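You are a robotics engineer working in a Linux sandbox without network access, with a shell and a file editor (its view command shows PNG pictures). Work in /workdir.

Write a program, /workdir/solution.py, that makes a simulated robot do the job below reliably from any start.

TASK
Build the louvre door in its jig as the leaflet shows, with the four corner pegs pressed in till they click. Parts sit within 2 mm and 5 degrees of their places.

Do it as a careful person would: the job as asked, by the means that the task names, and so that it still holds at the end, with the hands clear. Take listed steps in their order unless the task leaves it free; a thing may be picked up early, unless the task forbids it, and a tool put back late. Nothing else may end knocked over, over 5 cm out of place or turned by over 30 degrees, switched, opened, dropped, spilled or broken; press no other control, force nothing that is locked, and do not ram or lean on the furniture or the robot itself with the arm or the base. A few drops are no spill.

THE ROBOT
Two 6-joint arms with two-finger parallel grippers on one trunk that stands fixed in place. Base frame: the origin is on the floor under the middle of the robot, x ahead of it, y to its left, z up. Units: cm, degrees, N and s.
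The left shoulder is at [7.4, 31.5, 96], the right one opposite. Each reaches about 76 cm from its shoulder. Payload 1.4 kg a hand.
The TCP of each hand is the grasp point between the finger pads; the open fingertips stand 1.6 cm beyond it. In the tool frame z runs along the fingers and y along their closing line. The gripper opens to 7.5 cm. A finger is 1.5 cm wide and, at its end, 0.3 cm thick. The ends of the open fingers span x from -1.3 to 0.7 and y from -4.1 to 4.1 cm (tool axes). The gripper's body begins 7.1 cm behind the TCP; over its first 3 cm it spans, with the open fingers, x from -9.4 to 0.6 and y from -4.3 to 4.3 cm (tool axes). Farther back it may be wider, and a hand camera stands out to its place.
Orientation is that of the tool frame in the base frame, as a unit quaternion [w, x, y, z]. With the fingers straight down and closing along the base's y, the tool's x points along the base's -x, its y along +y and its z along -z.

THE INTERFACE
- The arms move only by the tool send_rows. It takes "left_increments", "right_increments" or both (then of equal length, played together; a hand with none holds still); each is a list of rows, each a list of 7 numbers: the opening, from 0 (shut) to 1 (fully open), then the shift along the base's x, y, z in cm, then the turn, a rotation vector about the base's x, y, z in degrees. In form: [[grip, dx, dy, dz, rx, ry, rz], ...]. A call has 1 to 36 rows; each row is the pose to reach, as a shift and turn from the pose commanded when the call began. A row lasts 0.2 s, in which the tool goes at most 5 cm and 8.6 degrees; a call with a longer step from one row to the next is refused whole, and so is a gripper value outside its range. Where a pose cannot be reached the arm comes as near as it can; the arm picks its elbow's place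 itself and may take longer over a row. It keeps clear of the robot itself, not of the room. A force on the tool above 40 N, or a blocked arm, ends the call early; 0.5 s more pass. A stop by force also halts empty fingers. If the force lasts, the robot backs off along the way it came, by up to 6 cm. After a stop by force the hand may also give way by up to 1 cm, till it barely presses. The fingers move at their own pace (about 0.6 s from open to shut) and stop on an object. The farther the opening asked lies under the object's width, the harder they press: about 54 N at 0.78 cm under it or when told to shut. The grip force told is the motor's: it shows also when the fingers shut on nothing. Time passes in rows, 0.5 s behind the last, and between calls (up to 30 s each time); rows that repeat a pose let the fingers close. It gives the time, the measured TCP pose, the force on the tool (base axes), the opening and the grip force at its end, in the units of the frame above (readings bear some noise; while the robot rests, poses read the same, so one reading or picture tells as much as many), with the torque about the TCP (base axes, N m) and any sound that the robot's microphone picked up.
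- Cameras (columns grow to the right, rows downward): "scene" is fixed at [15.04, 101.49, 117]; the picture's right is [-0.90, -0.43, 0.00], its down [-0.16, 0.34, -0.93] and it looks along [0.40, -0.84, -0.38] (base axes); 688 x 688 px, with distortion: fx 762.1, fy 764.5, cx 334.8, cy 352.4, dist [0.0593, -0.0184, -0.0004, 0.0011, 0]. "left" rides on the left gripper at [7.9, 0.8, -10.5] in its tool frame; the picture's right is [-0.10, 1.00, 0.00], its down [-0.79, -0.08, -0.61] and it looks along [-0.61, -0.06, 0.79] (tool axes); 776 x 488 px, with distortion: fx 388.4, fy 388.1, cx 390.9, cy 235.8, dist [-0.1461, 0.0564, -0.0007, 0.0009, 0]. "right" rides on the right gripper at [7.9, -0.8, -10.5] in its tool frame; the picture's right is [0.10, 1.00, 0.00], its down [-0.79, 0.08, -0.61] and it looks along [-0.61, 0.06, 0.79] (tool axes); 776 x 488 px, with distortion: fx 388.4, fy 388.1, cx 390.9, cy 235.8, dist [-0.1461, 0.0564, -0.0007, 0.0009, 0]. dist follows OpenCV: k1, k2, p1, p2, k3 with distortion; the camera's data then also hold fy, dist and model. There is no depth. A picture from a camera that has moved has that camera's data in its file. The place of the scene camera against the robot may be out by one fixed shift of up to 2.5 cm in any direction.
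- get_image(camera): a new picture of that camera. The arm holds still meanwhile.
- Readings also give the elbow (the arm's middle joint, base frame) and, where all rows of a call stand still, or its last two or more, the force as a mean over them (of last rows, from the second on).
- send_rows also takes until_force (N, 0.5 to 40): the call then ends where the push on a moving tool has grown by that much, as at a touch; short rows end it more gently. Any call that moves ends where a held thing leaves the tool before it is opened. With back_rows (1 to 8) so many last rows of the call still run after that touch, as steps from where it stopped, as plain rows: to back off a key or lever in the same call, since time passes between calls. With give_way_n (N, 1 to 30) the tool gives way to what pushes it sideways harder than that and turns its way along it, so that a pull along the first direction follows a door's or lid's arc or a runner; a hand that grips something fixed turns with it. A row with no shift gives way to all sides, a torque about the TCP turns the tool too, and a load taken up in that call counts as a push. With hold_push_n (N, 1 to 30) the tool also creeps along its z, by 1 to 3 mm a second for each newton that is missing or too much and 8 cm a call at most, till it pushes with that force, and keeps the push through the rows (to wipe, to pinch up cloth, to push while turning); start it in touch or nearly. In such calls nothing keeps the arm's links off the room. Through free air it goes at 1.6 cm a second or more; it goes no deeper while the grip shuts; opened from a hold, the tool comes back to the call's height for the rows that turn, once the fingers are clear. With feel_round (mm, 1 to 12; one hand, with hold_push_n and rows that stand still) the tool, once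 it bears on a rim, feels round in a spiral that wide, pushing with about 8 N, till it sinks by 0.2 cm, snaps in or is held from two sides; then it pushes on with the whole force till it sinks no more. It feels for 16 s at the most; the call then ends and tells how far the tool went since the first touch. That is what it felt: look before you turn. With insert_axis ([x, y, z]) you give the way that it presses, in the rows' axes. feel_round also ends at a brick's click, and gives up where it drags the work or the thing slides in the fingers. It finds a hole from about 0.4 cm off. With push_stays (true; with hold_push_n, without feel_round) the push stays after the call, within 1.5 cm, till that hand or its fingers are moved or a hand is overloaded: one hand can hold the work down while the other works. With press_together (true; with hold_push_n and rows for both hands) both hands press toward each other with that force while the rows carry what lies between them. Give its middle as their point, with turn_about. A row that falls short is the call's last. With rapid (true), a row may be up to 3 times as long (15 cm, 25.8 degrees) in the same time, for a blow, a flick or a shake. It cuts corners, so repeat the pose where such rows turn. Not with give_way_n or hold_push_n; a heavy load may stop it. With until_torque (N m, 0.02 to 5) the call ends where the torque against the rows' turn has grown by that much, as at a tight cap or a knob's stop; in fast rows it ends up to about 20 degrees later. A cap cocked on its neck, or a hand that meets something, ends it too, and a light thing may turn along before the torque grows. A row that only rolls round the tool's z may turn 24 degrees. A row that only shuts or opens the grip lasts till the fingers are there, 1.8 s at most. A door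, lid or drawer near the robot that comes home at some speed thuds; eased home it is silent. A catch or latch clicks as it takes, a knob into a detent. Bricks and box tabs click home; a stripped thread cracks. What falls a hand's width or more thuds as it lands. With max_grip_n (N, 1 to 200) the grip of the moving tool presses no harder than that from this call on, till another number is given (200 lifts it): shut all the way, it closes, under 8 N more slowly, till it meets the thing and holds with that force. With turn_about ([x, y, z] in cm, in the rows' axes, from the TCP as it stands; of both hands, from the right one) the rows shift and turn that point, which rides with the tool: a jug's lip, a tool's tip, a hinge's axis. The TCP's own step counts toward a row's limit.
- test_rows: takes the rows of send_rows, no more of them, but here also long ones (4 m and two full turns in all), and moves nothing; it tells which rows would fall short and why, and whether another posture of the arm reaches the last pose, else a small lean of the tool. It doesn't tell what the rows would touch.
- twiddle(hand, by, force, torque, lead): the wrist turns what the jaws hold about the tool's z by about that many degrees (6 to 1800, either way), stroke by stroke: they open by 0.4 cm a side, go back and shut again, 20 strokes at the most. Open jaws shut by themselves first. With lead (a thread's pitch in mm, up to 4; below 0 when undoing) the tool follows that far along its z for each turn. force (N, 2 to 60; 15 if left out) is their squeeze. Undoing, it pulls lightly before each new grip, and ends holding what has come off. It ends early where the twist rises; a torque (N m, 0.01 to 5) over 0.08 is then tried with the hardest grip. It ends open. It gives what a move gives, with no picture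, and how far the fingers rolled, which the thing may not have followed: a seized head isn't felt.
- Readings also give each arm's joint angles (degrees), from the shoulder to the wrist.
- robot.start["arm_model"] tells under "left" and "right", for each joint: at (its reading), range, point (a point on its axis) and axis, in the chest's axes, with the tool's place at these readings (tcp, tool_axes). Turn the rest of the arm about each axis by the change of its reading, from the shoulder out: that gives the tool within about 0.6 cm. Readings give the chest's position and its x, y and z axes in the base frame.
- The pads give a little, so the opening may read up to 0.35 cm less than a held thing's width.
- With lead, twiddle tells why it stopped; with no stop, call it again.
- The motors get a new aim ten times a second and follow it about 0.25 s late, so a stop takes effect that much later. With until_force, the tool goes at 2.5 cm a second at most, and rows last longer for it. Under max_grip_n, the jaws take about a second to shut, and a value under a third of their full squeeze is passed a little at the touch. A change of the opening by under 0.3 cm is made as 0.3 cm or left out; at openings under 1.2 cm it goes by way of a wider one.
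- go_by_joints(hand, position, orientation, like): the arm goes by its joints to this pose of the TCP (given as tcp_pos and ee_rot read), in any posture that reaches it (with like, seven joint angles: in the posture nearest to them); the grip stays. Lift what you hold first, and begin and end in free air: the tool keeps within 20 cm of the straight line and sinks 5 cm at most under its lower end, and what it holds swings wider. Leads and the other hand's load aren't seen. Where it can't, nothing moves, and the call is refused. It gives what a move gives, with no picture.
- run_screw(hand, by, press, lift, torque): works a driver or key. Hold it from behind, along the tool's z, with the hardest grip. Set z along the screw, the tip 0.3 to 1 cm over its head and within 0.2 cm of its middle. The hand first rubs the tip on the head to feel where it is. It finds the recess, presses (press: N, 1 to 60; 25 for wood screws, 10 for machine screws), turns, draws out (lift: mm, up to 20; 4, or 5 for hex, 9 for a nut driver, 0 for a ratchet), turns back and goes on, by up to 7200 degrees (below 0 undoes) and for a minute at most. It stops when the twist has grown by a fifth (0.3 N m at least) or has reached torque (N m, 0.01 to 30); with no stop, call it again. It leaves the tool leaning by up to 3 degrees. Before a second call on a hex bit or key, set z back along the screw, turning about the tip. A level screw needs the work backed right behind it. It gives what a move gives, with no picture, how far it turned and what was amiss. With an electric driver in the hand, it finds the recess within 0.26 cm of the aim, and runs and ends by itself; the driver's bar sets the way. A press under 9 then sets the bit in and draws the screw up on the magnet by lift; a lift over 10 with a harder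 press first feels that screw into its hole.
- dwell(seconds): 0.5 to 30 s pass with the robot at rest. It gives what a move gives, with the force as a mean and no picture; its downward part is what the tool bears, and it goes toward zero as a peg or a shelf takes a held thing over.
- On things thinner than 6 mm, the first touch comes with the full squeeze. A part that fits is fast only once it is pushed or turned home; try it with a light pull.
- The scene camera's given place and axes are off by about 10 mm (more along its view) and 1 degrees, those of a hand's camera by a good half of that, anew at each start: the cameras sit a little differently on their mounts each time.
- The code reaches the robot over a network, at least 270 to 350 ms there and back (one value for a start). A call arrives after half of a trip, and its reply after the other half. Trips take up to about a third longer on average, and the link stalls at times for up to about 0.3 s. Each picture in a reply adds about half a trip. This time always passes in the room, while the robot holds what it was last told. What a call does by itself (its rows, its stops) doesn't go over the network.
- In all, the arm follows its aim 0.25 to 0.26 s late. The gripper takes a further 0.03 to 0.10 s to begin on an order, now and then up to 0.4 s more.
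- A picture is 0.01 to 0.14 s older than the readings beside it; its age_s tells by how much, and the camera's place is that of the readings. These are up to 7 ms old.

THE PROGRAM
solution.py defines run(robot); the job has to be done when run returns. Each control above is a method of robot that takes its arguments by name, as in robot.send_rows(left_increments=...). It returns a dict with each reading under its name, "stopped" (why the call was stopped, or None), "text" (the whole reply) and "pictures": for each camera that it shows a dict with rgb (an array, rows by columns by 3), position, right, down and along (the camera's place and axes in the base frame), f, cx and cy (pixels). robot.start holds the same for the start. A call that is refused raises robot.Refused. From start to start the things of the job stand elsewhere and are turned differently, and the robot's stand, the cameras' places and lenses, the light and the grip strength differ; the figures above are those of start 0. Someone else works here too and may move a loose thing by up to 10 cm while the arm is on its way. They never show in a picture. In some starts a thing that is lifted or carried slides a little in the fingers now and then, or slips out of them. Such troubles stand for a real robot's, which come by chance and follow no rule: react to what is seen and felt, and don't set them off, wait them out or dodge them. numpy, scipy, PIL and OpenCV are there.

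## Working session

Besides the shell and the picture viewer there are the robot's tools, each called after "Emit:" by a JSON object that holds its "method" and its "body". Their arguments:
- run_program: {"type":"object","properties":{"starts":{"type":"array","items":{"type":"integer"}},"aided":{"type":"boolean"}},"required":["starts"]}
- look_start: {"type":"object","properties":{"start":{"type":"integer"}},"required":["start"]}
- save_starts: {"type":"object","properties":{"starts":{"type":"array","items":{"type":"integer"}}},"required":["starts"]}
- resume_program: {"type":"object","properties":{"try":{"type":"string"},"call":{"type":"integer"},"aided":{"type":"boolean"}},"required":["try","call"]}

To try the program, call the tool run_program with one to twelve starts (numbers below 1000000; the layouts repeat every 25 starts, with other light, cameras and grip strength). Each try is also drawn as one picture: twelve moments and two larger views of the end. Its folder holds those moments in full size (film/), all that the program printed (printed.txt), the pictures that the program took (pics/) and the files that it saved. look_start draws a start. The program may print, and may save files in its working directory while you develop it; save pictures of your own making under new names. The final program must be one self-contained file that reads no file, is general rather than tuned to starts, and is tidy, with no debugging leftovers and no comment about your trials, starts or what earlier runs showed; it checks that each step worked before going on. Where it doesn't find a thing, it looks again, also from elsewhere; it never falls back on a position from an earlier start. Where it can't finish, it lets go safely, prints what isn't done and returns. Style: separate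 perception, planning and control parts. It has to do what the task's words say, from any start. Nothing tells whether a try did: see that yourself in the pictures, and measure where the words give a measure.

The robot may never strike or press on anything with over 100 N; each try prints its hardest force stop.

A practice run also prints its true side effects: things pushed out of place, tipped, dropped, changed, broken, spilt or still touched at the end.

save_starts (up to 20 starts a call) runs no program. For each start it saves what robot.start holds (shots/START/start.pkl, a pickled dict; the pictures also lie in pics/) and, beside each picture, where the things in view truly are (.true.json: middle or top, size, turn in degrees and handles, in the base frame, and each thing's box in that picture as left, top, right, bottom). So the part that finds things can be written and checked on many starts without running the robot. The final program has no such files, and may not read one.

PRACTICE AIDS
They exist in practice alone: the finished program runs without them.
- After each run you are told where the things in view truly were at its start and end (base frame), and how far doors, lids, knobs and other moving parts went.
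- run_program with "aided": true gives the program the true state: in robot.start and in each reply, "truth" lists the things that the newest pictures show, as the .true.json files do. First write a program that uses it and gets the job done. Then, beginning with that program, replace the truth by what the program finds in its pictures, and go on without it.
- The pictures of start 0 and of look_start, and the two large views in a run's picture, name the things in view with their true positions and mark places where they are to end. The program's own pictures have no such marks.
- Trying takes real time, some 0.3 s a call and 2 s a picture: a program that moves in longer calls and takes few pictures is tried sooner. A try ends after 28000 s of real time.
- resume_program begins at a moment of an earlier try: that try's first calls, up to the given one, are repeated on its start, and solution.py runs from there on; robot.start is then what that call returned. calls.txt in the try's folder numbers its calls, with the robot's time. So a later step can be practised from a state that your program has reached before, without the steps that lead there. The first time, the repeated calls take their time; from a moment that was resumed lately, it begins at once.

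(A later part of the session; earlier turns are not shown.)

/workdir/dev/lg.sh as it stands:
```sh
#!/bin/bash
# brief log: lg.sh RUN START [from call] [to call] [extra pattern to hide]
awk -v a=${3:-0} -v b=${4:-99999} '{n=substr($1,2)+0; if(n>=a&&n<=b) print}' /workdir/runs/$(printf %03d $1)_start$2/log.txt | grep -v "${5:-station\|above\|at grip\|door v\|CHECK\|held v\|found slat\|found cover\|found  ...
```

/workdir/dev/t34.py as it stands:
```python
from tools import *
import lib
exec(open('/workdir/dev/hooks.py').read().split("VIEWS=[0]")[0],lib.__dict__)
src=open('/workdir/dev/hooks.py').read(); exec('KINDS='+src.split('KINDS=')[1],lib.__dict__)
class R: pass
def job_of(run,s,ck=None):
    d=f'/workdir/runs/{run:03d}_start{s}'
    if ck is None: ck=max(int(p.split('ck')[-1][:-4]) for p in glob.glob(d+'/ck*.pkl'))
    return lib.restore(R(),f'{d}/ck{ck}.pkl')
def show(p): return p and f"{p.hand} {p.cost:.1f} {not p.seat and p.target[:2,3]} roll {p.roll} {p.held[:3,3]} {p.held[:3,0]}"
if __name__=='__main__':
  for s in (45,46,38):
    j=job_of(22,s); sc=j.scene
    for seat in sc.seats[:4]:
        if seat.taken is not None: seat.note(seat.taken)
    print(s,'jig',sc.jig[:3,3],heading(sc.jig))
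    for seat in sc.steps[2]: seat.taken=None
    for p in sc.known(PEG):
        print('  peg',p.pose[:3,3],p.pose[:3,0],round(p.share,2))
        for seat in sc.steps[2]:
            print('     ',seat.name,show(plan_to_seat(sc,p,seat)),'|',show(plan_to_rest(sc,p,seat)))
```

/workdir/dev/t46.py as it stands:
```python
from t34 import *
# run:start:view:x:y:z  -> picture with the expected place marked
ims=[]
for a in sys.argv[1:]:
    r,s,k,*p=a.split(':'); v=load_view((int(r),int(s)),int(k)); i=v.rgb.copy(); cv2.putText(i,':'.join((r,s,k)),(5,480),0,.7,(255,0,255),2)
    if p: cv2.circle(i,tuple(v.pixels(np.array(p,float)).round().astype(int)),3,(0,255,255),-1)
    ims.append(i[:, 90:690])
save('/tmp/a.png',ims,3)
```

```bash
cd /workdir && dev/lg.sh 42 157 240 640 "station\|above\|door v\|press\|haul\|in seat\|strained\|DEPTH\|review\|either" | head -130
```

```text
[253] peg? [ 61.41 -25.95 75.47] 0.76 4 104 -> [ 61.13 -26.28 75.81] 0.89 2 [65, 66]
[257] peg? [ 33.92 -30.62 75.29] 0.82 3 80 -> [ 33.82 -30.51 75.21] 0.94 2 [67, 68]
[261] peg? [ 46.68 -35.61 75.11] 0.71 3 70 -> [ 46.9 -35.88 75.12] 0.95 2 [69, 70]
[265] peg? [ 76.78 -28.57 75.69] 0.46 3 4 -> [ 76.78 -28.57 75.69] 0.08 0 [71, 72]
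[269] peg? [ 30.29 -22.35 74.69] 0.46 3 4 -> [ 30.18 -22.69 74.55] 0.43 2 [73, 74]
[273] peg? [ 30.56 -24.64 75.01] 0.45 2 1 -> [ 30.43 -24.62 75.19] 0.6 2 [75, 76]
[277] peg? [ 59.15 -30.22 74.94] 0.43 1 -2 -> [ 59.15 -30.22 74.94] -0.03 0 [77, 78]
[277] found peg [ 46.9 -35.88 75.12] yaw 89 tilt 3 share 0.95
[277] found peg [ 33.82 -30.51 75.25] yaw 110 tilt 5 share 0.94
[277] found peg [ 61.13 -26.28 75.81] yaw 111 tilt 1 share 0.89
[277] found peg [ 30.43 -24.62 75.19] yaw -3 tilt 3 share 0.60
[277] == far left peg right cost 9.1 to rest [ 46.9 -35.88 75.12] roll 0 held [0.03 0. 1.2 ] [ 1. -0. 0.09]
[280] part v79 39 1.0 [ 0.27 -0.22 -0.19 0.04 -2.63 0.3 ]
[284] at grip [ 0.05 0.01 0.62 0.22 -0.01 -0.13]
[291] held v81 n=17 s=1.00 [ 0.12 0.02 -0.06 -0.01 -0.06 0.05] 
[299] laid v82 (35, 0.9, ([-0.14, 0.02, 0.1 , -0. , 0.04, -0.15]))
[299] found peg [34.78 12.36 77.39] yaw -27 tilt 0 share 0.88
[299] == far left peg left cost 3.3 to seat [34.78 12.36 77.39] roll 0 held [-0.34 -0. 1.9 ] [-0.71 -0. 0.71]
[303] part v83 52 0.87 [-0.22 -0.17 0.14 -0.04 -0.24 -0.08]
[307] at grip [-0.48 -0.08 0.39 -0.01 -1.62 -0.07]
[313] held v85 n=18 s=0.95 [0.04 0. 0.05 0. 0.16 0.04] 
[325] RESULT far left peg v87 (25, 0.81, ([ 0.34, -0.11, -0.03, -0.14, 1.25, 0.24]), (-0.24))
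[339] NOTE 339 heard snap
[342] RESULT far left peg v89 (26, 0.74, ([ 1.66, -0.08, -0.13, -0.13, -0.04, 0.02]), (-0.33))
[342] CHECKPOINT
[342] == far right peg right cost 12.4 to rest [ 61.13 -26.28 75.81] roll 0 held [0.25 0. 1.31] [ 0. 1. -0.]
[345] part v90 34 0.89 [ 0.3 -0.08 -0.28 0.06 -0.32 -0.07]
[349] at grip [ 0.1 -0.04 0.35 0.27 -0.1 -0.19]
[355] held v92 n=20 s=1.00 [-0. -0.06 -0.02 -0. 0.02 0.01] 
[362] laid v93 (32, 0.84, ([-0.04, 0.2 , 0.05, -0. , 0.02, 0.25]))
[362] found peg [34.96 12.03 77.33] yaw 153 tilt 10 share 0.83
[362] == far right peg left cost 4.9 to seat [34.96 12.03 77.33] roll 0 held [-0.38 -0. 1.85] [ 0.75 -0. -0.66]
[365] part v94 51 0.85 [0.29 0.25 0.09 0.05 0.37 0.13]
[367] at grip [-0.35 -0.11 0.2 0.13 -1.3 -0.01]
[373] held v96 n=20 s=0.87 [-0.01 0. 0. 0. 0.01 0.05] 
[375] find jig [(402, 0.87, [40.7, 16.1]), (151, 0.27, [44.7, -12.2]), (133, 0.51, [45.3, 41.8]), (402, 0.86, [40.7, 16.1])]
[375] TROUBLE the jig had to be found anew
[379] held v99 n=20 s=0.87 [-0.01 -0. -0. -0. 0.02 0.03] 
[390] RESULT far right peg v101 (25, 0.81, ([ 0.64, -0.12, -0.02, -0.15, 0.88, 0.66]), (-0.25))
[406] NOTE 406 heard snap
[409] RESULT far right peg v103 (27, 0.82, ([ 1.78, -0.02, -0. , -0.16, 1.49, -0.74]), (-0.23))
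[409] CHECKPOINT
[409] == near left peg right cost 11.4 to rest [ 30.43 -24.62 75.19] roll 0 held [-0.13 0. 1.35] [-0. -1. -0.]
[412] part v104 18 0.47 [-0.11 0. -0.02 -0. -0.79 0.11]
[414] at grip [ 0.06 -0.03 0.01 0.15 0. -0.04]
[415] width 0.85
[417] LOST a peg was lost [ 30.31 -24.61 75.16]
[423] found peg [ 34.89 -30.48 75.61] yaw 110 tilt 2 share 0.83
[423] == near left peg right cost 10.2 to rest [ 34.89 -30.48 75.61] roll 0 held [-0.28 0. 1.39] [0. 1. 0.]
[425] part v108 36 0.95 [ 0.03 0.08 -0.17 0.06 0.18 0.03]
[427] at grip [-0.01 -0.01 0.01 0.02 -0.03 -0.07]
[433] held v110 n=20 s=1.00 [ 0. -0.04 0.03 -0.01 0.03 0.18] 
[440] laid v111 (37, 0.97, ([-0.06, -0.03, 0.05, -0. , -0.57, 1.63]))
[440] found peg [34.87 12.25 77.35] yaw 35 tilt 20 share 0.97
[440] == near left peg left cost 3.5 to seat [34.87 12.25 77.35] roll 0 held [-0.34 0. 1.89] [-0.71 0. 0.71]
[443] part v112 47 0.78 [-0.15 -0.16 0.07 -0.03 -0.34 -0.12]
[445] at grip [-0.07 -0.2 -0.07 0.22 -0.4 -0.11]
[451] held v114 n=16 s=1.00 [ 0.05 -0.02 0.06 0. 0.3 0.15] 
[462] RESULT near left peg v116 (26, 0.84, ([-0.07, 0.01, -0.15, 0.09, 0.53, 0.27]), (0.07))
[475] NOTE 475 heard snap
[478] RESULT near left peg v118 (26, 0.76, ([ 1.74, -0.01, -0.22, 0.1 , -0.47, 0.57]), (-0.28))
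[478] CHECKPOINT
[478] == near right peg right cost 11.6 to rest [ 33.82 -30.51 75.25] roll 0 held [0.06 0. 1.27] [ 0.98 -0. 0.17]
[481] part v119 3 0.11 [ 0.28 0.84 -0.11 0.14 0.18 -0.17]
[481] LOST a peg was lost [ 33.82 -30.51 75.25]
[487] found peg [ 30.39 -24.08 74.72] yaw 90 tilt 6 share 0.49
[487] == near right peg right cost 14.4 to rest [ 30.39 -24.08 74.72] roll 0 held [0.23 0.02 1.46] [-0.2 0.98 0.06]
[489] part v123 18 0.47 [ 0.21 -0.12 0.07 -0.11 -0.77 0.07]
[491] at grip [ 0.19 -0.06 -0.01 0.3 0.1 -0.04]
[492] width 0.85
[494] LOST a peg was lost [ 30.51 -23.87 74.78]
[510] found peg [25.36 -1.75 74.84] yaw 91 tilt 1 share 0.58
[510] == near right peg left cost 8.9 to rest [25.36 -1.75 74.84] roll 0 held [ 0.03 -0. 1.2 ] [ 1. -0. 0.09]
[513] part v132 26 0.65 [-0.42 -0.67 0.57 -0.04 1.86 -0.81]
[517] at grip [-0.06 -0.03 0.86 -0.16 0.06 -0.12]
[518] width 0.00
[520] LOST a peg was lost [26.04 -2.15 74.86]
[527] found peg [24.21 -4.96 75.61] yaw 92 tilt 0 share 0.50
[527] == near right peg right cost 8.7 to rest [24.21 -4.96 75.61] roll 0 held [0.06 0. 1.27] [-0.98 -0. -0.17]
[529] part v136 12 0.31 [ 0.29 -0.1 0.09 -0.05 4.75 -2.36]
[533] at grip [-0.07 0.1 0.79 0.07 -0.23 -0.06]
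[534] width 0.00
[536] LOST a peg was lost [24.21 -4.96 75.12]
[542] found peg [24.31 -7. 76.88] yaw 92 tilt 4 share 0.55
[542] == near right peg left cost 8.7 to rest [24.31 -7. 76.88] roll 0 held [0.03 0. 1.2 ] [ 1. -0. 0.09]
[545] part v140 18 0.45 [ 0.07 0.41 -0. 0.1 0.51 -0.39]
[549] at grip [-0.04 -0.03 1.14 0.22 -0.19 -0.06]
[550] width 0.00
[552] LOST a peg was lost [23.9 -6.94 76.03]
[559] found peg [ 26.08 -12.84 74.48] yaw 92 tilt 0 share 0.57
[559] == near right peg right cost 12.1 to rest [ 26.08 -12.84 74.48] roll 0 held [0.06 0. 1.27] [-0.98 0. -0.17]
[561] part v144 14 0.4 [ 0.11 -0.15 -0.02 -0.06 -0.27 -0.01]
[565] at grip [-0.14 -0.04 -0.12 0. -0.25 0.04]
[566] width 0.00
[568] LOST a peg was lost [ 26.08 -12.84 74.48]
[574] found peg [ 25.94 -22.52 74.87] yaw 91 tilt 0 share 0.58
[574] == near right peg right cost 8.9 to rest [ 25.94 -22.52 74.87] roll 0 held [ 0.06 -0. 1.27] [ 0.98 -0. 0.17]
[576] part v148 22 0.56 [-0.77 0.38 0.65 0.01 0.22 0.2 ]
[580] at grip [-0.07 0.05 1.07 0.17 -0.27 -0.05]
[581] width 0.00
[583] LOST a peg was lost [ 25.57 -23.29 74.76]
[589] found peg [ 26.21 -22.94 74.46] yaw 90 tilt 2 share 0.57
[589] == near right peg right cost 12.9 to rest [ 26.21 -22.94 74.46] roll 0 held [-0.08 -0. 1.31] [-0.97 0. 0.26]
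[591] part v152 18 0.45 [ 0.16 -0.14 0.2 -0.13 -4.43 2.48]
[593] at grip [-0. -0.11 0.16 -0.08 -0.16 0.1 ]
[594] width 0.00
[596] LOST a peg was lost [ 26.36 -22.77 74.66]
[602] found peg [ 26.14 -23.31 74.49] yaw 92 tilt 1 share 0.57
[602] == near right peg right cost 12.4 to rest [ 26.14 -23.31 74.49] roll 0 held [ 0.06 -0. 1.27] [-0.98 0. -0.17]
[604] part v156 19 0.5 [ 0.11 -0.33 -0.05 -0.14 1.06 -0.61]
[606] at grip [-0.16 -0.06 -0.12 0.01 -0.15 -0.15]
[607] width 0.00
[609] LOST a peg was lost [ 26.46 -23.18 74.44]
[615] found peg [ 37.86 -29.51 75.81] yaw 91 tilt 2 share 0.57
[615] == near right peg right cost 9.4 to rest [ 37.86 -29.51 75.81] roll 0 held [-0.13 0. 1.35] [0. 1. 0.]
[617] part v160 25 0.76 [-0.08 -0.65 -0.24 -0.13 0.28 0.25]
[620] at grip [-0.01 -0.02 0.18 0.27 0.17 -0.08]
[621] width 2.38
[623] LOST a peg was lost [ 38.51 -29.59 75.57]
[629] found peg [52.19 3.26 76.96] yaw 2 tilt 1 share 0.57
[629] == near right peg right cost 22.7 to rest [52.19 3.26 76.96] roll 12 held [-0.75 -0.05 1.86] [-0.88 -0.41 0.23]
[631] part v164 13 0.45 [-0.48 0.45 -0.09 0.04 0.9 1.41]
[633] at grip [ 0.12 -0.05 0.16 0.11 -0.13 0.16]
[634] width 0.00
[636] LOST a peg was lost [51.7 3.7 76.87]
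```

```bash
cd /workdir/dev && python3 t46.py 42:157:75:30.43:-24.62:75.19 42:157:104:30.43:-24.62:75.19 42:157:105 42:157:119 42:157:123:30.39:-24.08:74.72 42:157:124
```

```text
(no output)
```

View /tmp/a.png

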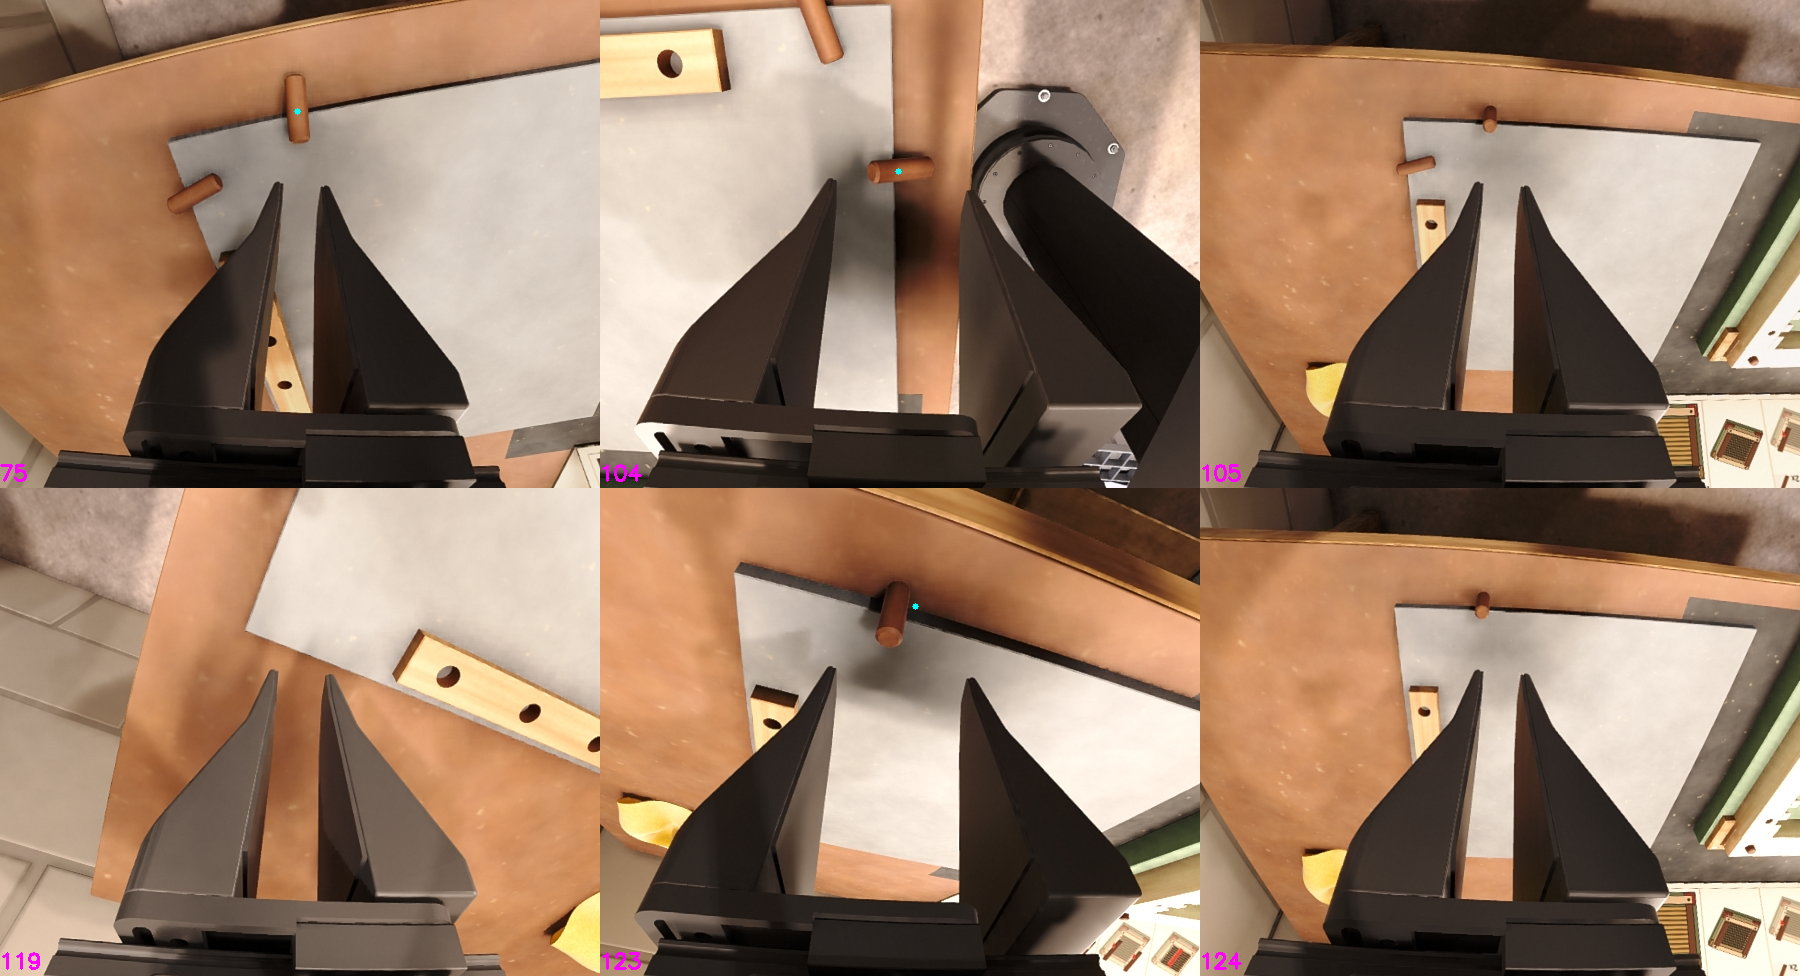

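```bash
cd /workdir && dev/lg.sh 42 158 545 1093 "station\|above\|door v\|press\|haul\|in seat\|strained\|DEPTH\|review\|either\|CHECK\|RESULT" | head -120
```

```text
[553] find jig [(450, 0.91, [40.5, 13.5]), (104, 0.23, [27.3, -10.7]), (102, 0.24, [55.6, 38.4]), (451, 0.91, [40.5, 13.5])]
[553] jig [40.49 13.49] -0.7 miss 1.0
[553] == slat 10 left cost 0.2 to seat [25.2 40.2 76.59] roll 0 held [-3.04 -0. 1.9 ] [-1. -0. -0.09]
[555] part v125 135 0.89 [-0.14 -0.07 -0.1 -0.65 0.24 0.37]
[557] at grip [ 0.06 0.06 0.08 -0.4 -0.26 0.17]
[559] STOP 559 stopped in row 4 (left hand): the held thing left the tool; the commanded pose is now the measured one
[559] LOST a slat was lost [25.47 40.07 80.95]
[565] found slat [25.93 39.79 76.12] yaw 97 tilt 1 share 0.74
[565] == slat 10 left cost 0.2 to seat [25.93 39.79 76.12] roll 0 held [-3.04 -0. 1.9 ] [-1. 0. -0.09]
[568] part v129 142 0.93 [-0.07 0.27 0.89 -0.23 -0.6 -0.05]
[570] at grip [ 0.04 0.01 0.03 -0.36 0.23 0.01]
[577] held v131 n=42 s=0.70 [-0. 0. -0.02 -0.07 0.36 0.05] 
[592] == slat 1 left cost 0.3 to seat [28.28 40.47 76.45] roll 0 held [-3. 0. 1.5] [-1. 0. -0.09]
[595] part v135 139 0.91 [ 0.01 -0.04 -0.02 -0.88 -0.52 0.53]
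[600] at grip [ 0.06 -0.05 0.01 0.28 -0.1 -0.12]
[607] held v137 n=41 s=0.67 [-0.07 -0. -0.01 -0.2 0.14 0.06] 
[621] == slat 2 left cost 0.3 to seat [31.36 40.91 76.53] roll 0 held [-3. -0. 1.5] [-1. -0. -0.09]
[624] part v141 140 0.92 [-0.01 -0.16 -0.04 -0.43 -0.24 0.5 ]
[627] at grip [-0.01 0.03 0.01 0.16 -0.23 -0.21]
[634] held v143 n=44 s=0.73 [-0.01 -0. -0.01 -0.32 0.06 -0.05] 
[651] == slat 3 left cost 0.3 to seat [34.45 41.21 76.61] roll 0 held [-3. -0. 1.5] [-1. -0. -0.09]
[654] part v147 131 0.86 [ 0.01 -0.22 -0.03 -0.47 -0.03 0.56]
[657] at grip [ 0.14 0.07 0.02 0.09 -0.17 0.03]
[664] held v149 n=41 s=0.67 [-0.02 0.01 -0.02 -0.38 0.12 -0.01] 
[680] == slat 4 left cost 0.3 to seat [37.49 41.71 76.56] roll 0 held [-3. -0. 1.5] [-1. 0. -0.09]
[683] part v153 127 0.84 [ 0.01 -0.25 -0.05 -0.5 -0.38 0.77]
[689] at grip [0.04 0.07 0.08 0.18 0.14 0.01]
[696] held v155 n=43 s=0.70 [-0.12 -0. -0.03 -0.35 0.35 0. ] 
[711] == slat 5 left cost 0.3 to seat [40.6 42.07 76.57] roll 0 held [-3. 0. 1.5] [-1. -0. -0.09]
[714] part v159 129 0.85 [ 0.12 -0.27 -0.2 -0.48 -0.87 0.76]
[717] at grip [-0.04 -0.07 -0.04 -0.06 0.05 -0.02]
[724] held v161 n=44 s=0.72 [-0.06 -0.02 0.05 0.01 -0.83 0.09] 
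[738] == slat 6 left cost 0.3 to seat [43.72 42.46 76.57] roll 0 held [-3. -0. 1.5] [-1. -0. -0.09]
[741] part v165 115 0.76 [-0.22 -0.34 0.1 -0.29 -1.47 1.22]
[744] at grip [-0.08 -0.16 0.02 -0.26 -0.09 -0.19]
[751] held v167 n=46 s=0.75 [ 0.16 -0. -0. -0.44 -0.18 -0.12] 
[765] == slat 7 left cost 0.3 to seat [46.78 43.02 76.53] roll 0 held [-3. 0. 1.5] [-1. 0. -0.09]
[768] part v171 75 0.49 [-0.31 -0.46 0.28 -0.3 -0.61 -0.23]
[768] LOST a slat was lost [46.78 43.02 76.53]
[774] found slat [47.2 42.98 76.35] yaw 98 tilt 7 share 0.79
[774] == slat 7 left cost 0.3 to seat [47.2 42.98 76.35] roll 0 held [-3. -0. 1.5] [-1. 0. -0.09]
[777] part v175 123 0.81 [-0.01 -0.05 0.12 -0.31 -0.53 0.22]
[780] at grip [ 0.08 0.03 -0.05 -0.38 0.03 -0.08]
[787] held v177 n=47 s=0.76 [-0.06 0.01 0.04 0. -2.17 0.29] SLID
[802] == slat 8 left cost 1.3 to seat [22.13 39.83 76.6 ] roll 0 held [-2.83 0. 2.62] [-0.97 -0. 0.26]
[805] part v181 87 0.8 [-0.3 -0.49 -0.05 -0.46 0.3 0.74]
[808] at grip [-0. -0.05 -0.02 -0.29 -0.13 -0.12]
[811] STOP 811 stopped in row 6 (left hand): the held thing left the tool; the commanded pose is now the measured one
[812] LOST a slat was lost [27.42 37.38 86.62]
[818] found slat [44.21 29.4 78.15] yaw -1 tilt 2 share 0.61
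[818] == slat 8 left cost 0.3 to seat [44.21 29.4 78.15] roll 0 held [-3. -0. 1.5] [-1. -0. -0.09]
[820] part v185 32 0.65 [-2.03 -1.99 0.05 -0.1 0.84 -1.26]
[823] at grip [ 0.1 -0.01 -0.08 0.22 0.07 -0.1 ]
[824] width 0.00
[826] LOST a slat was lost [42.16 27.43 78.26]
[832] found slat [39.62 26.59 78.01] yaw -1 tilt 1 share 0.61
[832] == slat 8 left cost 1.9 to seat [39.62 26.59 78.01] roll 0 held [-2.92 0. 2.32] [-0.98 -0. 0.17]
[834] part v189 66 0.52 [ 4.57 -0.11 -0.21 -0.44 0.02 0.18]
[837] at grip [-0.1 0.03 0.05 -0.18 0.01 -0.07]
[838] width 0.00
[840] LOST a slat was lost [44.19 26.39 77.76]
[846] found slat [44.04 16.44 80.92] yaw 89 tilt 4 share 0.60
[846] == slat 8 left cost 0.3 to seat [44.04 16.44 80.92] roll 0 held [-3. 0. 1.5] [ 1. -0. 0.09]
[848] part v193 65 0.52 [ 0.79 -0.34 -0.05 0.27 -0.02 0.21]
[851] at grip [ 0.03 -0. -0.11 0.14 0.04 0.2 ]
[852] width 0.00
[854] LOST a slat was lost [44.39 17.23 80.84]
[860] found slat [42.67 13.75 80.65] yaw 89 tilt 3 share 0.56
[860] == slat 8 left cost 0.7 to seat [42.67 13.75 80.65] roll 0 held [-2.97 -0. 1.1 ] [-0.97 0. -0.26]
[862] part v197 80 0.7 [-0.11 -0.31 -0.01 -0.37 -0.02 0.04]
[864] at grip [ 0.09 0.04 -0.14 -0.15 0.25 0.09]
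[865] width 0.00
[867] LOST a slat was lost [42.99 13.64 80.65]
[873] found slat [42.57 13.23 80.53] yaw 89 tilt 2 share 0.56
[873] == slat 8 left cost 0.6 to seat [42.57 13.23 80.53] roll 0 held [-2.99 -0. 1.3 ] [ 0.98 -0. 0.17]
[875] part v201 84 0.74 [ 2.14 -0.11 -0.04 -0.02 0.04 -0.12]
[878] at grip [ 0.09 -0.01 -0.01 0.24 0.01 0.15]
[879] width 0.00
[881] LOST a slat was lost [42.72 15.37 80.5 ]
[887] found slat [37.75 0.66 77.22] yaw -0 tilt 89 share 0.59
[887] == slat 8 left cost 5.8 to seat [19.04 39.38 76.52] roll 20 held [-2.93 -0.24 2.28] [-0.98 -0. 0.17]
[890] part v205 72 0.85 [-0.24 -0.42 -0.1 -0.1 -0.09 0.83]
[892] at grip [-0.17 -0.03 -0.01 0. 0.06 0.19]
[893] light width 0.72 [-0.15 -0.02 0.12 -0.12 0.17 -0.03]
[898] STOP 898 stopped in row 7 (left hand): the held thing left the tool; the commanded pose is now the measured one
[899] LOST a slat was lost [35.16 21.35 87.83]
[905] found slat [46.51 13.57 80.68] yaw 90 tilt 4 share 0.57
[905] == slat 8 left cost 1.1 to seat [46.51 13.57 80.68] roll 0 held [-2.99 0. 1.3 ] [-0.98 -0. -0.17]
[907] part v209 95 0.64 [-0.31 -0.54 0.28 -1.68 0.43 -0.59]
[909] at grip [-0.08 -0.03 0.02 0.09 -0.09 0.02]
[910] width 0.00
[912] LOST a slat was lost [47.06 13.26 80.91]
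[918] found slat [38. 16.06 80.72] yaw 89 tilt 2 share 0.57
[918] == slat 8 left cost 0.6 to seat [38. 16.06 80.72] roll 0 held [-3. 0. 1.7] [ 1. -0. -0.]
[920] part v213 69 0.63 [-2.08 -0.92 -0.06 -0. -0.07 -0.48]
[923] at grip [-0.06 0.11 -0.05 -0.31 -0.23 0.15]
[924] width 0.00
[926] LOST a slat was lost [38.9 13.97 80.63]
[932] found slat [38.58 13.28 80.54] yaw 89 tilt 1 share 0.62
[932] == slat 8 left cost 1.5 to seat [38.58 13.28 80.54] roll 0 held [-2.94 -0. 0.9 ] [ 0.94 -0. 0.34]
[934] part v217 73 0.7 [-0.08 -0.13 -0.05 0.42 0.17 -0.24]
[938] at grip [-0.11 0.08 -0.11 -0.09 -0.17 -0.01]
[939] width 0.00
[941] LOST a slat was lost [38.72 13.2 80.49]
[947] found slat [45.66 13.74 80.08] yaw 89 tilt 2 share 0.67
[947] == slat 8 left cost 1.4 to seat [45.66 13.74 80.08] roll 0 held [-2.92 0. 2.32] [ 0.98 -0. -0.17]
[949] part v221 62 0.61 [ 2.12 0.39 -0.06 -0.25 -0.08 -0.12]
[952] at grip [-0.07 -0.15 -0.09 -0.06 -0. 0.51]
[953] width 0.00
[955] LOST a slat was lost [45.29 15.86 80.03]
[961] found slat [31.83 -1.96 75.28] yaw 179 tilt 91 share 0.67
[969] found slat [48.71 27.43 76.31] yaw 178 tilt 2 share 0.56
[969] == slat 8 left cost 7.8 to seat [48.71 27.43 76.31] roll -20 held [-2.98 0.24 1.97] [ 1. -0. -0.09]
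[971] part v229 31 0.46 [-0.12 0.38 -0.03 0.38 1.2 1.4 ]
[971] LOST a slat was lost [48.71 27.43 76.31]
[977] found slat [45.83 26.66 78.47] yaw 179 tilt 7 share 0.58
[977] found slat [45.45 0.44 77.91] yaw 0 tilt 2 share 0.65
[977] == slat 8 left cost 1.4 to seat [45.45 0.44 77.91] roll 0 held [-2.98 -0. 2.01] [-1. -0. 0.09]
[979] part v233 58 0.53 [-0.78 0.08 -0.03 7.99 0.46 -1.15]
[981] at grip [ 0.11 0.06 -0.03 -0.01 -0.1 0.17]
```

```bash
cd /workdir && dev/lg.sh 42 139 585 790 "door v\|press\|haul\|in seat\|review\|either\|CHECK\|laid\|found\|part v\|light" | head -90
```

```text
[589] held v160 n=43 s=0.70 [-0.01 -0.01 -0.01 0.28 0.19 0.12] 
[590] above [-0.13 0.17 4.51 -0.25 7.18 -0.48]
[591] station [-0.36 0.16 3.14 -0.59 7.27 -0.66]
[592] station [ 0.42 -0.12 2.46 -0.41 7.71 -0.67]
[593] station [ 0.33 -0.11 1.72 -0.31 2.7 -0.16]
[594] station [ 0.3 -0.18 0.86 -0.62 0.41 -0.21]
[595] station [ 0.12 -0.22 -0.18 -0.13 -0.29 -0.13]
[596] strained v161 n=50 s=0.96 [ 0.16 0.12 -0.02 0.04 -0.29 0.16]
[596] DEPTH slat 1 -0.09 0.01
[602] RESULT slat 1 v163 (87, 0.88, ([-0. , 0.05, 0.01, 0.04, -0.01, -0.04]), (-0.01))
[602] == slat 2 left cost 0.4 to seat [31.59 28.03 76.38] roll 0 held [-3. 0. 1.5] [ 1. -0. 0.09]
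[606] at grip [-0.02 0.1 -0.11 -0.19 -0.01 0.12]
[612] held v166 n=34 s=0.56 [ 0.16 -0. 0.03 0.19 0.55 0.04] 
[615] above [-0.24 0.23 4.48 -0.08 7.04 -0.46]
[616] station [-0.23 0.41 3.04 -0.06 6.76 -0.55]
[617] station [-0.17 0.15 2.65 -0.54 8.62 -0.36]
[618] station [ 0.01 -0.23 2.06 -0.77 2.86 0.15]
[619] station [ 0.02 -0.25 1.5 -0.65 0.78 0.21]
[620] station [-0.05 -0.37 0.55 -0.73 0.1 0.51]
[621] strained v167 n=92 s=0.81 [ 0.12 0.16 -0.1 0.08 -0.35 0.1 ]
[621] DEPTH slat 2 0.66 0.86
[626] held v169 n=39 s=0.64 [-0.21 0.01 -0.01 0.5 0.21 -0.59] 
[636] TROUBLE the slat 2 does not go in
[636] == slat 2 left cost 0.4 to seat [31.4 27.64 76.47] roll 0 held [-3. 0. 1.5] [ 1. -0. 0.09]
[641] at grip [-0.01 -0.05 0.04 -0.04 -0.11 -0.03]
[647] held v173 n=34 s=0.56 [ 0.06 -0.01 -0. 0.39 0.18 0. ] 
[648] above [-0.12 0.31 4.57 0.2 6.79 -0.73]
[649] station [-0.28 0.48 3.09 -0.07 7.21 -0.63]
[650] station [-0.25 0.14 2.7 -0.62 8.68 -0.56]
[651] station [-0.18 -0.24 2.12 -1. 3.23 0.03]
[652] station [-0.24 -0.39 1.65 -0.9 1.05 0.4 ]
[653] station [-0.36 -0.63 0.43 -1.32 0.54 0.2 ]
[654] strained v174 n=94 s=0.90 [ 0.11 0.15 -0.09 0.01 -0.27 0.09]
[654] DEPTH slat 2 0.66 0.84
[659] held v176 n=40 s=0.66 [-0.09 0.02 0.02 0.45 0.44 -0.61] 
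[665] TROUBLE the slat 2 does not go in
[665] == slat 2 left cost 0.4 to seat [31.4 27.49 76.53] roll 0 held [-3. 0. 1.5] [ 1. -0. 0.09]
[670] at grip [-0.02 -0.16 0.1 0.19 -0.09 0.35]
[676] held v180 n=41 s=0.67 [ 0.14 0.02 0.07 -0.44 0.59 0.3 ] 
[678] above [-0.1 0.26 4.51 0.02 6.62 -0.83]
[679] station [-0.13 0.17 3.12 0.13 6.91 -0.29]
[680] station [ 0.03 -0.25 2.7 -0.55 8.01 -0.35]
[681] station [ 0.51 -0.23 1.88 -0.83 2. -0.39]
[682] station [ 0.4 -0.31 1.23 -0.77 -0.24 -0.4 ]
[683] station [ 0.41 -0.34 0.98 0.02 -1.31 -0.49]
[684] strained v181 n=110 s=0.94 [ 0.24 0.16 -0.18 0.11 -0.49 0.18]
[684] DEPTH slat 2 1.27 1.53
[689] held v183 n=36 s=0.59 [ 0. -0.01 -0. -0.46 -0.35 0.08] 
[697] TROUBLE the slat 2 does not go in
[697] == slat 2 left cost 0.4 to seat [31.27 27.47 76.42] roll 0 held [-3. -0. 1.5] [ 1. -0. 0.09]
[702] at grip [ 0.01 -0. -0.09 0.13 -0.26 -0.19]
[708] held v187 n=44 s=0.72 [ 0.14 0.01 -0.01 0.46 0.06 -0.02] 
[709] above [-0.12 0.28 4.58 0.23 7.11 -0.56]
[710] station [-0.25 0.4 3.06 0.16 7.35 -0.92]
[711] station [-0.23 0.15 2.85 -0.09 9.07 -0.58]
[712] station [-0.08 -0.16 2.13 -0.44 3.34 -0.15]
[713] station [-0.03 -0.31 1.59 -0.33 1.26 0.43]
[714] station [-0.03 -0.37 0.54 0.1 0.32 0.52]
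[715] strained v188 n=97 s=0.87 [ 0.16 0.17 -0.1 0.19 -0.32 0.13]
[715] DEPTH slat 2 0.68 0.9
[720] held v190 n=38 s=0.62 [-0.09 0.01 0.01 0.41 0.41 -0.49] 
[728] TROUBLE the slat 2 does not go in
[728] == slat 2 left cost 0.4 to seat [31.26 27.15 76.42] roll 0 held [-3. 0. 1.5] [ 1. -0. 0.09]
[733] at grip [-0.03 -0.03 -0.04 0.22 0.14 -0.18]
[739] held v194 n=46 s=0.75 [ 0.2 0.02 -0. 0.16 -0.04 -0.01] 
[741] above [-0.18 0.24 4.5 -0.15 7.04 -0.56]
[742] station [-0.33 0.36 3.05 0.06 7.56 -0.47]
[743] station [-0.28 0.16 2.7 -0.01 8.89 -0.49]
[744] station [-0.23 -0.18 2.07 -0.61 3.42 -0.1 ]
[745] station [-0.35 -0.64 1.76 -0.94 1.32 0.25]
[746] station [-0.33 -0.73 0.75 -0.84 0.55 -0.15]
[747] strained v195 n=104 s=0.96 [ 0.19 0.18 -0.11 0.04 -0.29 0.02]
[747] DEPTH slat 2 0.95 1.16
[752] held v197 n=37 s=0.62 [-0.08 0. -0.02 0.38 0. -0.44] 
[759] TROUBLE the slat 2 does not go in
[759] == slat 2 left cost 0.4 to seat [31.14 26.87 76.33] roll 0 held [-3. 0. 1.5] [ 1. -0. 0.09]
[766] at grip [ 0.02 -0.02 -0.08 -0.07 0.11 -0.02]
[772] held v201 n=38 s=0.62 [ 0.06 0.02 0.02 -0. 0.21 0.04] 
[773] above [-0.15 0.32 4.51 0.05 6.92 -1.01]
[774] station [-0.27 0.25 3.06 -0.3 7.17 -0.63]
[775] station [-0.22 0.08 2.64 -0.33 8.68 -0.67]
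[776] station [ 0.39 -0.1 1.76 -0.3 2.37 -0.23]
[777] station [ 0.42 -0.19 0.88 -0.55 -0.06 -0.15]
[778] station [ 0.2 -0.17 -0.21 -0.36 -0.38 -0.15]
[779] strained v202 n=102 s=0.91 [ 0.15 0.07 -0.06 0.13 -0.32 0.2 ]
[779] DEPTH slat 2 -0.07 0.02
[785] RESULT slat 2 v204 (66, 0.99, ([-0.01, 0.03, 0.02, 0.04, 0.01, -0.03]), (0.01))
[785] == slat 3 left cost 0.4 to seat [34.68 27.99 76.4 ] roll 0 held [-3. -0. 1.5] [ 1. -0. 0.09]
[789] at grip [-0.05 -0.04 -0.02 -0.28 -0.01 0.07]
```

```bash
cd /workdir/dev && python3 t46.py 42:139:161 42:139:166 42:139:167 42:139:174 42:139:181 42:139:202
```

```text
(no output)
```

View /tmp/a.png

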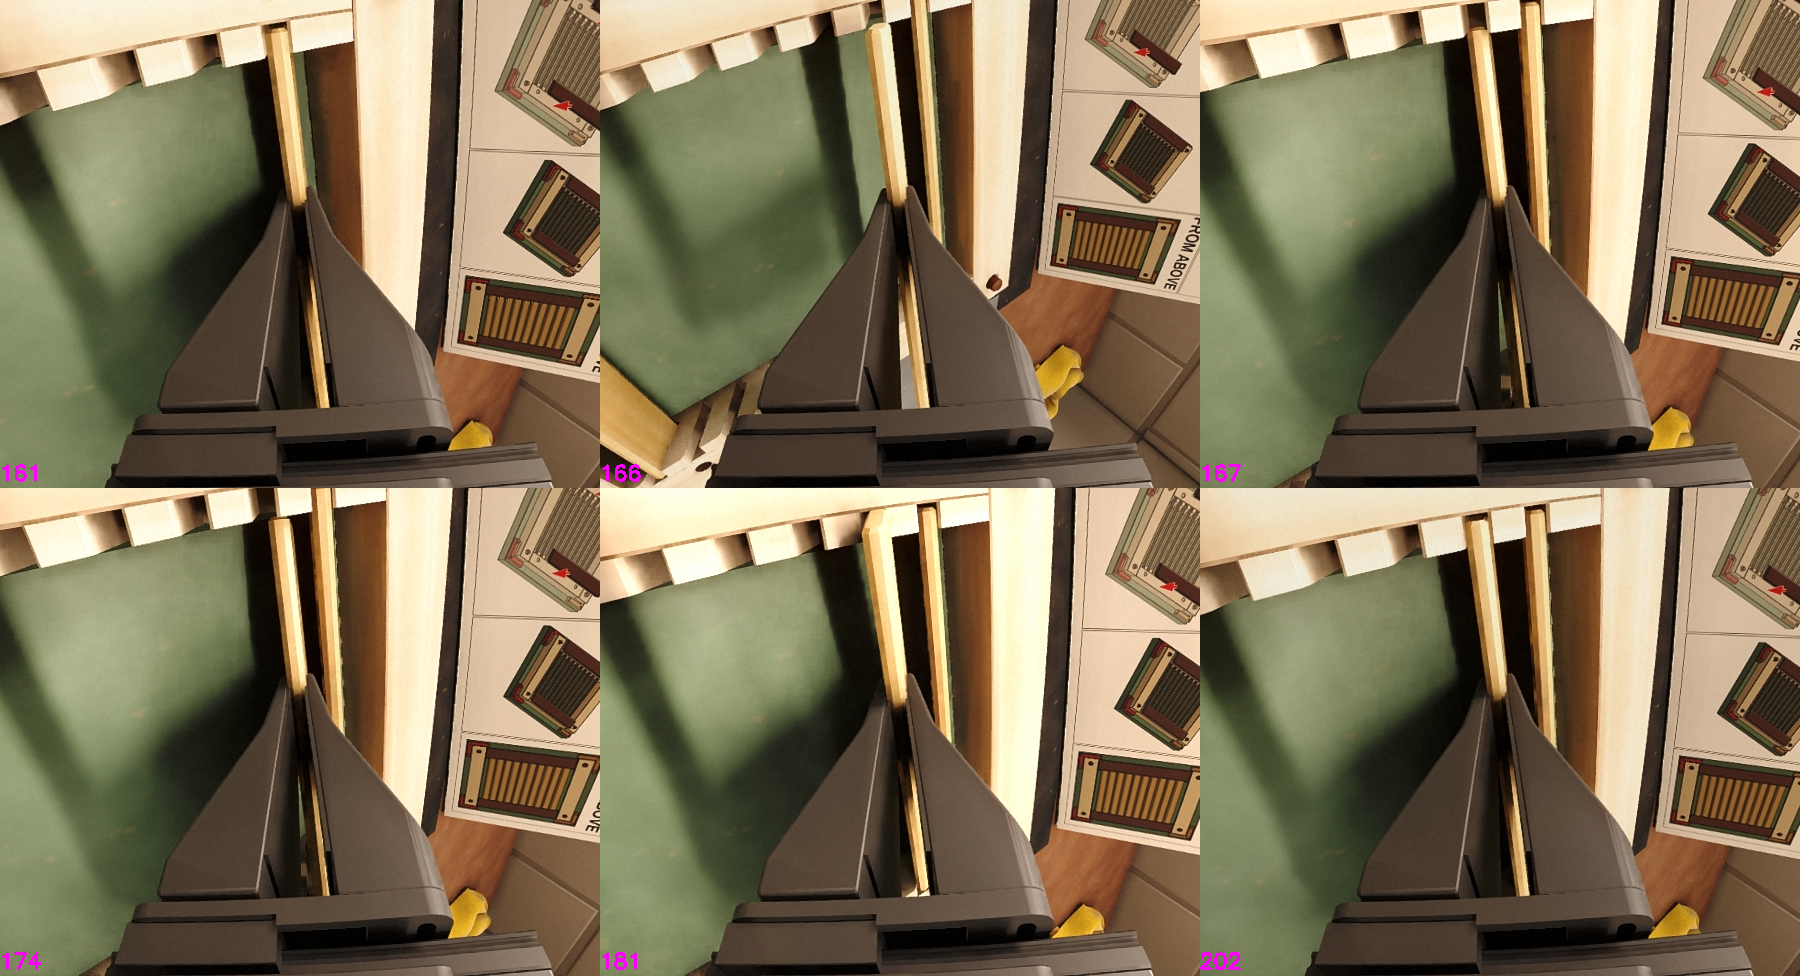

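```bash
cd /workdir && cat dev/sl.py; python3 dev/sl.py 042_start139 | cut -c1-200
```

```text
import re,sys,glob,numpy as np
np.set_printoptions(precision=2,suppress=True,linewidth=200,floatmode='fixed',sign=' ')
for d in [d for a in sys.argv[1:] for d in sorted(glob.glob(f'/workdir/runs/{a}*'))]:
    cur=None;att=[]
    for l in open(d+'/log.txt'):
        if '] == ' in l: cur=l.split('== ')[1][:7]
        if cur and cur.startswith('slat'):
            if 'above ' in l or 'station' in l:
                v=np.array(re.findall(r'-?\d+\.\d*',l.split(']',1)[1]),float)
                if 'above' in l: att.append([cur,[]])
                att[-1][1].append(v)
            if 'DEPTH' in l: att[-1].append('D '+' '.join(l.split()[-2:]))
            if 'in seat' in l and att and len(att[-1])<5: att[-1].append(' '.join(re.findall(r'\d\.\d+',l)))
            if 'RESULT slat' in l and att and len(att[-1])<5: att[-1].append('R '+re.findall(r'-?\d+\.\d*|None',l)[-1])
    print(d)
    for a in att:
        s=np.array(a[1])
        if len(s)>4: print(' ',a[0],'al',s[1:,0],'ac',s[1:,1],'dip',s[2:4,4].round(1),*a[2:],sep=' ')
/workdir/runs/042_start139
  slat 10 al [ 0.01  0.34  0.21  0.20  0.18] ac [ 0.08 -0.22 -0.18 -0.21 -0.30] dip [ 8.10  2.60] D -0.06 -0.01 0.92 0.94 R -0.01
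  slat 1  al [-0.36  0.42  0.33  0.30  0.12] ac [ 0.16 -0.12 -0.11 -0.18 -0.22] dip [ 7.70  2.70] D -0.09 0.01 0.88 0.85 R -0.01
  slat 2  al [-0.23 -0.17  0.01  0.02 -0.05] ac [ 0.41  0.15 -0.23 -0.25 -0.37] dip [ 8.60  2.90] D 0.66 0.86
  slat 2  al [-0.28 -0.25 -0.18 -0.24 -0.36] ac [ 0.48  0.14 -0.24 -0.39 -0.63] dip [ 8.70  3.20] D 0.66 0.84
  slat 2  al [-0.13  0.03  0.51  0.40  0.41] ac [ 0.17 -0.25 -0.23 -0.31 -0.34] dip [ 8.00  2.00] D 1.27 1.53
  slat 2  al [-0.25 -0.23 -0.08 -0.03 -0.03] ac [ 0.40  0.15 -0.16 -0.31 -0.37] dip [ 9.10  3.30] D 0.68 0.9
  slat 2  al [-0.33 -0.28 -0.23 -0.35 -0.33] ac [ 0.36  0.16 -0.18 -0.64 -0.73] dip [ 8.90  3.40] D 0.95 1.16
  slat 2  al [-0.27 -0.22  0.39  0.42  0.20] ac [ 0.25  0.08 -0.10 -0.19 -0.17] dip [ 8.70  2.40] D -0.07 0.02 0.99 0.97 R 0.01
  slat 3  al [-0.09 -0.01  0.19  0.15  0.17] ac [ 0.43  0.13 -0.28 -0.42 -0.45] dip [ 8.60  2.80] D 1.95 2.14
  slat 3  al [-0.28 -0.25 -0.19 -0.17 -0.34] ac [ 0.33  0.06 -0.21 -0.36 -0.59] dip [ 8.70  3.30] D 0.64 0.8
  slat 3  al [-0.27 -0.21 -0.07 -0.09 -0.08] ac [ 0.25  0.05 -0.23 -0.38 -0.46] dip [ 8.70  3.30] D 0.6 0.79
  slat 3  al [-0.30 -0.27 -0.23 -0.36 -0.35] ac [ 0.33  0.07 -0.14 -0.60 -0.69] dip [ 9.00  3.40] D 0.95 1.13
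  slat 3  al [-0.22 -0.16  0.46  0.33  0.24] ac [ 0.28 -0.03 -0.16 -0.14 -0.23] dip [ 8.80  2.30] D -0.13 -0.08 0.96 0.99 R 0.01
  slat 4  al [-0.40 -0.34 -0.42 -0.43 -0.48] ac [ 0.41  0.19 -0.09 -0.58 -0.69] dip [ 9.10  3.80] D 0.7 0.84
  slat 4  al [-0.32 -0.29 -0.33 -0.33 -0.40] ac [ 0.21  0.02 -0.13 -0.57 -0.67] dip [ 9.30  4.30] D 0.83 1.04
  slat 4  al [-0.27 -0.23 -0.13 -0.13 -0.18] ac [ 0.26  0.08 -0.19 -0.33 -0.44] dip [ 9.00  3.40] D 0.55 0.73
  slat 4  al [ 0.05  0.74  1.01  1.07  0.75] ac [ 0.48  0.07  0.10 -0.22 -0.49] dip [ 7.20  1.00] D 1.05 1.24
  slat 4  al [-0.16  0.37  0.27  0.08  0.15] ac [ 0.02 -0.12 -0.16 -0.07 -0.21] dip [ 7.80  2.80] D 0.11 0.25 1.0 1.0 R 0.02
  slat 5  al [-0.21  0.45  0.29  0.27  0.26] ac [ 0.25 -0.07 -0.15 -0.13 -0.26] dip [ 7.60  2.80] D -0.02 0.1 1.0 1.0 R 0.02
  slat 6  al [-0.21  0.46  0.26  0.19  0.21] ac [-0.02 -0.12 -0.12 -0.12 -0.27] dip [ 7.40  2.30] D 0.01 0.11 1.0 1.0 R -0.0
  slat 7  al [-0.09  0.47  0.32  0.35  0.24] ac [-0.04 -0.17 -0.15 -0.27 -0.28] dip [ 7.60  3.00] D 0.08 0.16 0.98 0.98 R 0.01
  slat 8  al [-0.24 -0.25 -0.26 -0.22 -0.27] ac [ 0.34  0.06 -0.16 -0.39 -0.49] dip [ 9.00  3.60] D 0.82 1.03
  slat 8  al [-0.35 -0.31 -0.32 -0.35 -0.38] ac [ 0.38  0.12 -0.16 -0.45 -0.53] dip [ 9.00  3.90] D 0.78 0.95
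  slat 8  al [-0.12  0.22  0.46  0.49  0.45] ac [ 0.25 -0.13 -0.07 -0.15 -0.24] dip [ 8.30  2.50] D 0.13 0.19 0.94 0.97 R 0.01
  slat 9  al [-0.27 -0.27  0.32  0.46  0.26] ac [ 0.30 -0.09 -0.10 -0.22 -0.28] dip [ 9.10  2.60] D -0.03 0.06 1.0 0.98 R 0.04
```

```bash
cd /workdir && cat > dev/sl2.py <<'EOF'
import re,sys,glob,numpy as np
np.set_printoptions(precision=2,suppress=True,linewidth=200,floatmode='fixed',sign=' ')
rows=[]
for d in [d for a in sys.argv[1:] for d in sorted(glob.glob(f'/workdir/runs/{a}*'))]:
    cur=None;att=[];held=None
    for l in open(d+'/log.txt'):
        if '] == ' in l:
            cur=l.split('== ')[1][:7]; hx=re.findall(r'-?\d+\.\d*',l.split('held')[-1])[3] if 'held' in l else 0; hand='left' if ' left cost' in l else 'right'
        if cur and cur.startswith('slat'):
            if ' held v' in l: held=np.array(re.findall(r'-?\d+\.\d*',l.split('[')[-1]),float)
            if 'above ' in l or 'station' in l:
                v=np.array(re.findall(r'-?\d+\.\d*',l.split(']',1)[1]),float)
                if 'above' in l: att.append([cur,[],held,float(hx),hand])
                att[-1][1].append(v)
            if 'DEPTH' in l: att[-1].append(float(l.split()[-2]))
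    A=[a for a in att if len(a[1])>4 and len(a)>5]
    if not A: continue
    S=np.array([a[1][:4] for a in A]); ok=np.array([a[5]<0.45 for a in A])
    print(d[-12:],len(A),'fail',(~ok).sum(),'held dx',np.mean([a[2][0] for a in A]).round(2),'al2',S[:,1,0].mean().round(2),'al4(ok)',S[ok,3,0].mean().round(2),'ac2',S[:,1,1].mean().round(2),'ac3',S[ok,2,1].mean().round(2),'late',(ok&(S[:,2,0]<0.1)).sum())
    if '139' not in d:
      for a,s,o in zip(A,S,ok):
        if not o: print('      ',a[0],a[3],a[4],'dx',a[2][0],'al',s[1:,0],'ac',s[1:,1],'dip',s[2:4,4],a[5])
EOF
python3 dev/sl2.py 036 040 041 042
```

```text
036_start126 11 fail 1 held dx -0.1 al2 -0.19 al4(ok) 0.24 ac2 0.14 ac3 0.07 late 0
       slat 6  -1.0 left dx -0.22 al [-0.31 -0.09  0.01] ac [-0.06 -0.14 -0.16] dip [ 9.16  3.76] 1.06
036_start127 11 fail 2 held dx -0.0 al2 -0.27 al4(ok) 0.35 ac2 0.23 ac3 0.02 late 0
       slat 7  -1.0 left dx -0.22 al [ 0.04  0.43  0.31] ac [ 0.10 -0.00 -0.02] dip [ 7.75  2.57] 0.54
       slat 9  -1.0 left dx 0.03 al [-0.44  0.09  0.07] ac [ 0.55  0.01 -0.02] dip [ 8.54  2.95] 1.01
036_start130 10 fail 0 held dx 0.05 al2 -0.21 al4(ok) 0.34 ac2 0.23 ac3 -0.01 late 1
036_start131 10 fail 0 held dx 0.06 al2 -0.22 al4(ok) 0.3 ac2 0.19 ac3 0.08 late 0
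040_start129 10 fail 0 held dx -0.07 al2 -0.22 al4(ok) 0.36 ac2 0.2 ac3 0.06 late 0
041_start135 12 fail 2 held dx -0.03 al2 -0.25 al4(ok) 0.31 ac2 0.24 ac3 0.09 late 0
       slat 4  -1.0 left dx -0.13 al [-0.31  0.07  0.17] ac [ 0.32 -0.01 -0.14] dip [ 8.14  2.79] 0.94
       slat 9  -1.0 left dx -0.3 al [-0.30  0.17  0.21] ac [ 0.28 -0.06 -0.13] dip [ 8.47  2.80] 1.05
041_start136 10 fail 0 held dx -0.11 al2 -0.21 al4(ok) 0.3 ac2 0.01 ac3 -0.06 late 0
041_start137 10 fail 0 held dx -0.17 al2 -0.21 al4(ok) 0.37 ac2 0.14 ac3 -0.05 late 0
041_start138 10 fail 0 held dx -0.11 al2 -0.27 al4(ok) 0.18 ac2 -0.0 ac3 -0.13 late 0
042_start139 25 fail 15 held dx 0.08 al2 -0.22 al4(ok) 0.33 ac2 0.27 ac3 -0.1 late 3
042_start140 11 fail 1 held dx 0.07 al2 -0.26 al4(ok) 0.29 ac2 0.1 ac3 -0.11 late 5
       slat 4  1.0 left dx 0.05 al [-0.52 -0.29 -0.28] ac [-0.24 -0.50 -0.70] dip [ 9.37  3.64] 1.31
042_start153 10 fail 0 held dx -0.1 al2 -0.17 al4(ok) 0.14 ac2 0.03 ac3 -0.05 late 0
042_start158 8 fail 0 held dx -0.02 al2 -0.22 al4(ok) 0.15 ac2 0.01 ac3 -0.02 late 0
```

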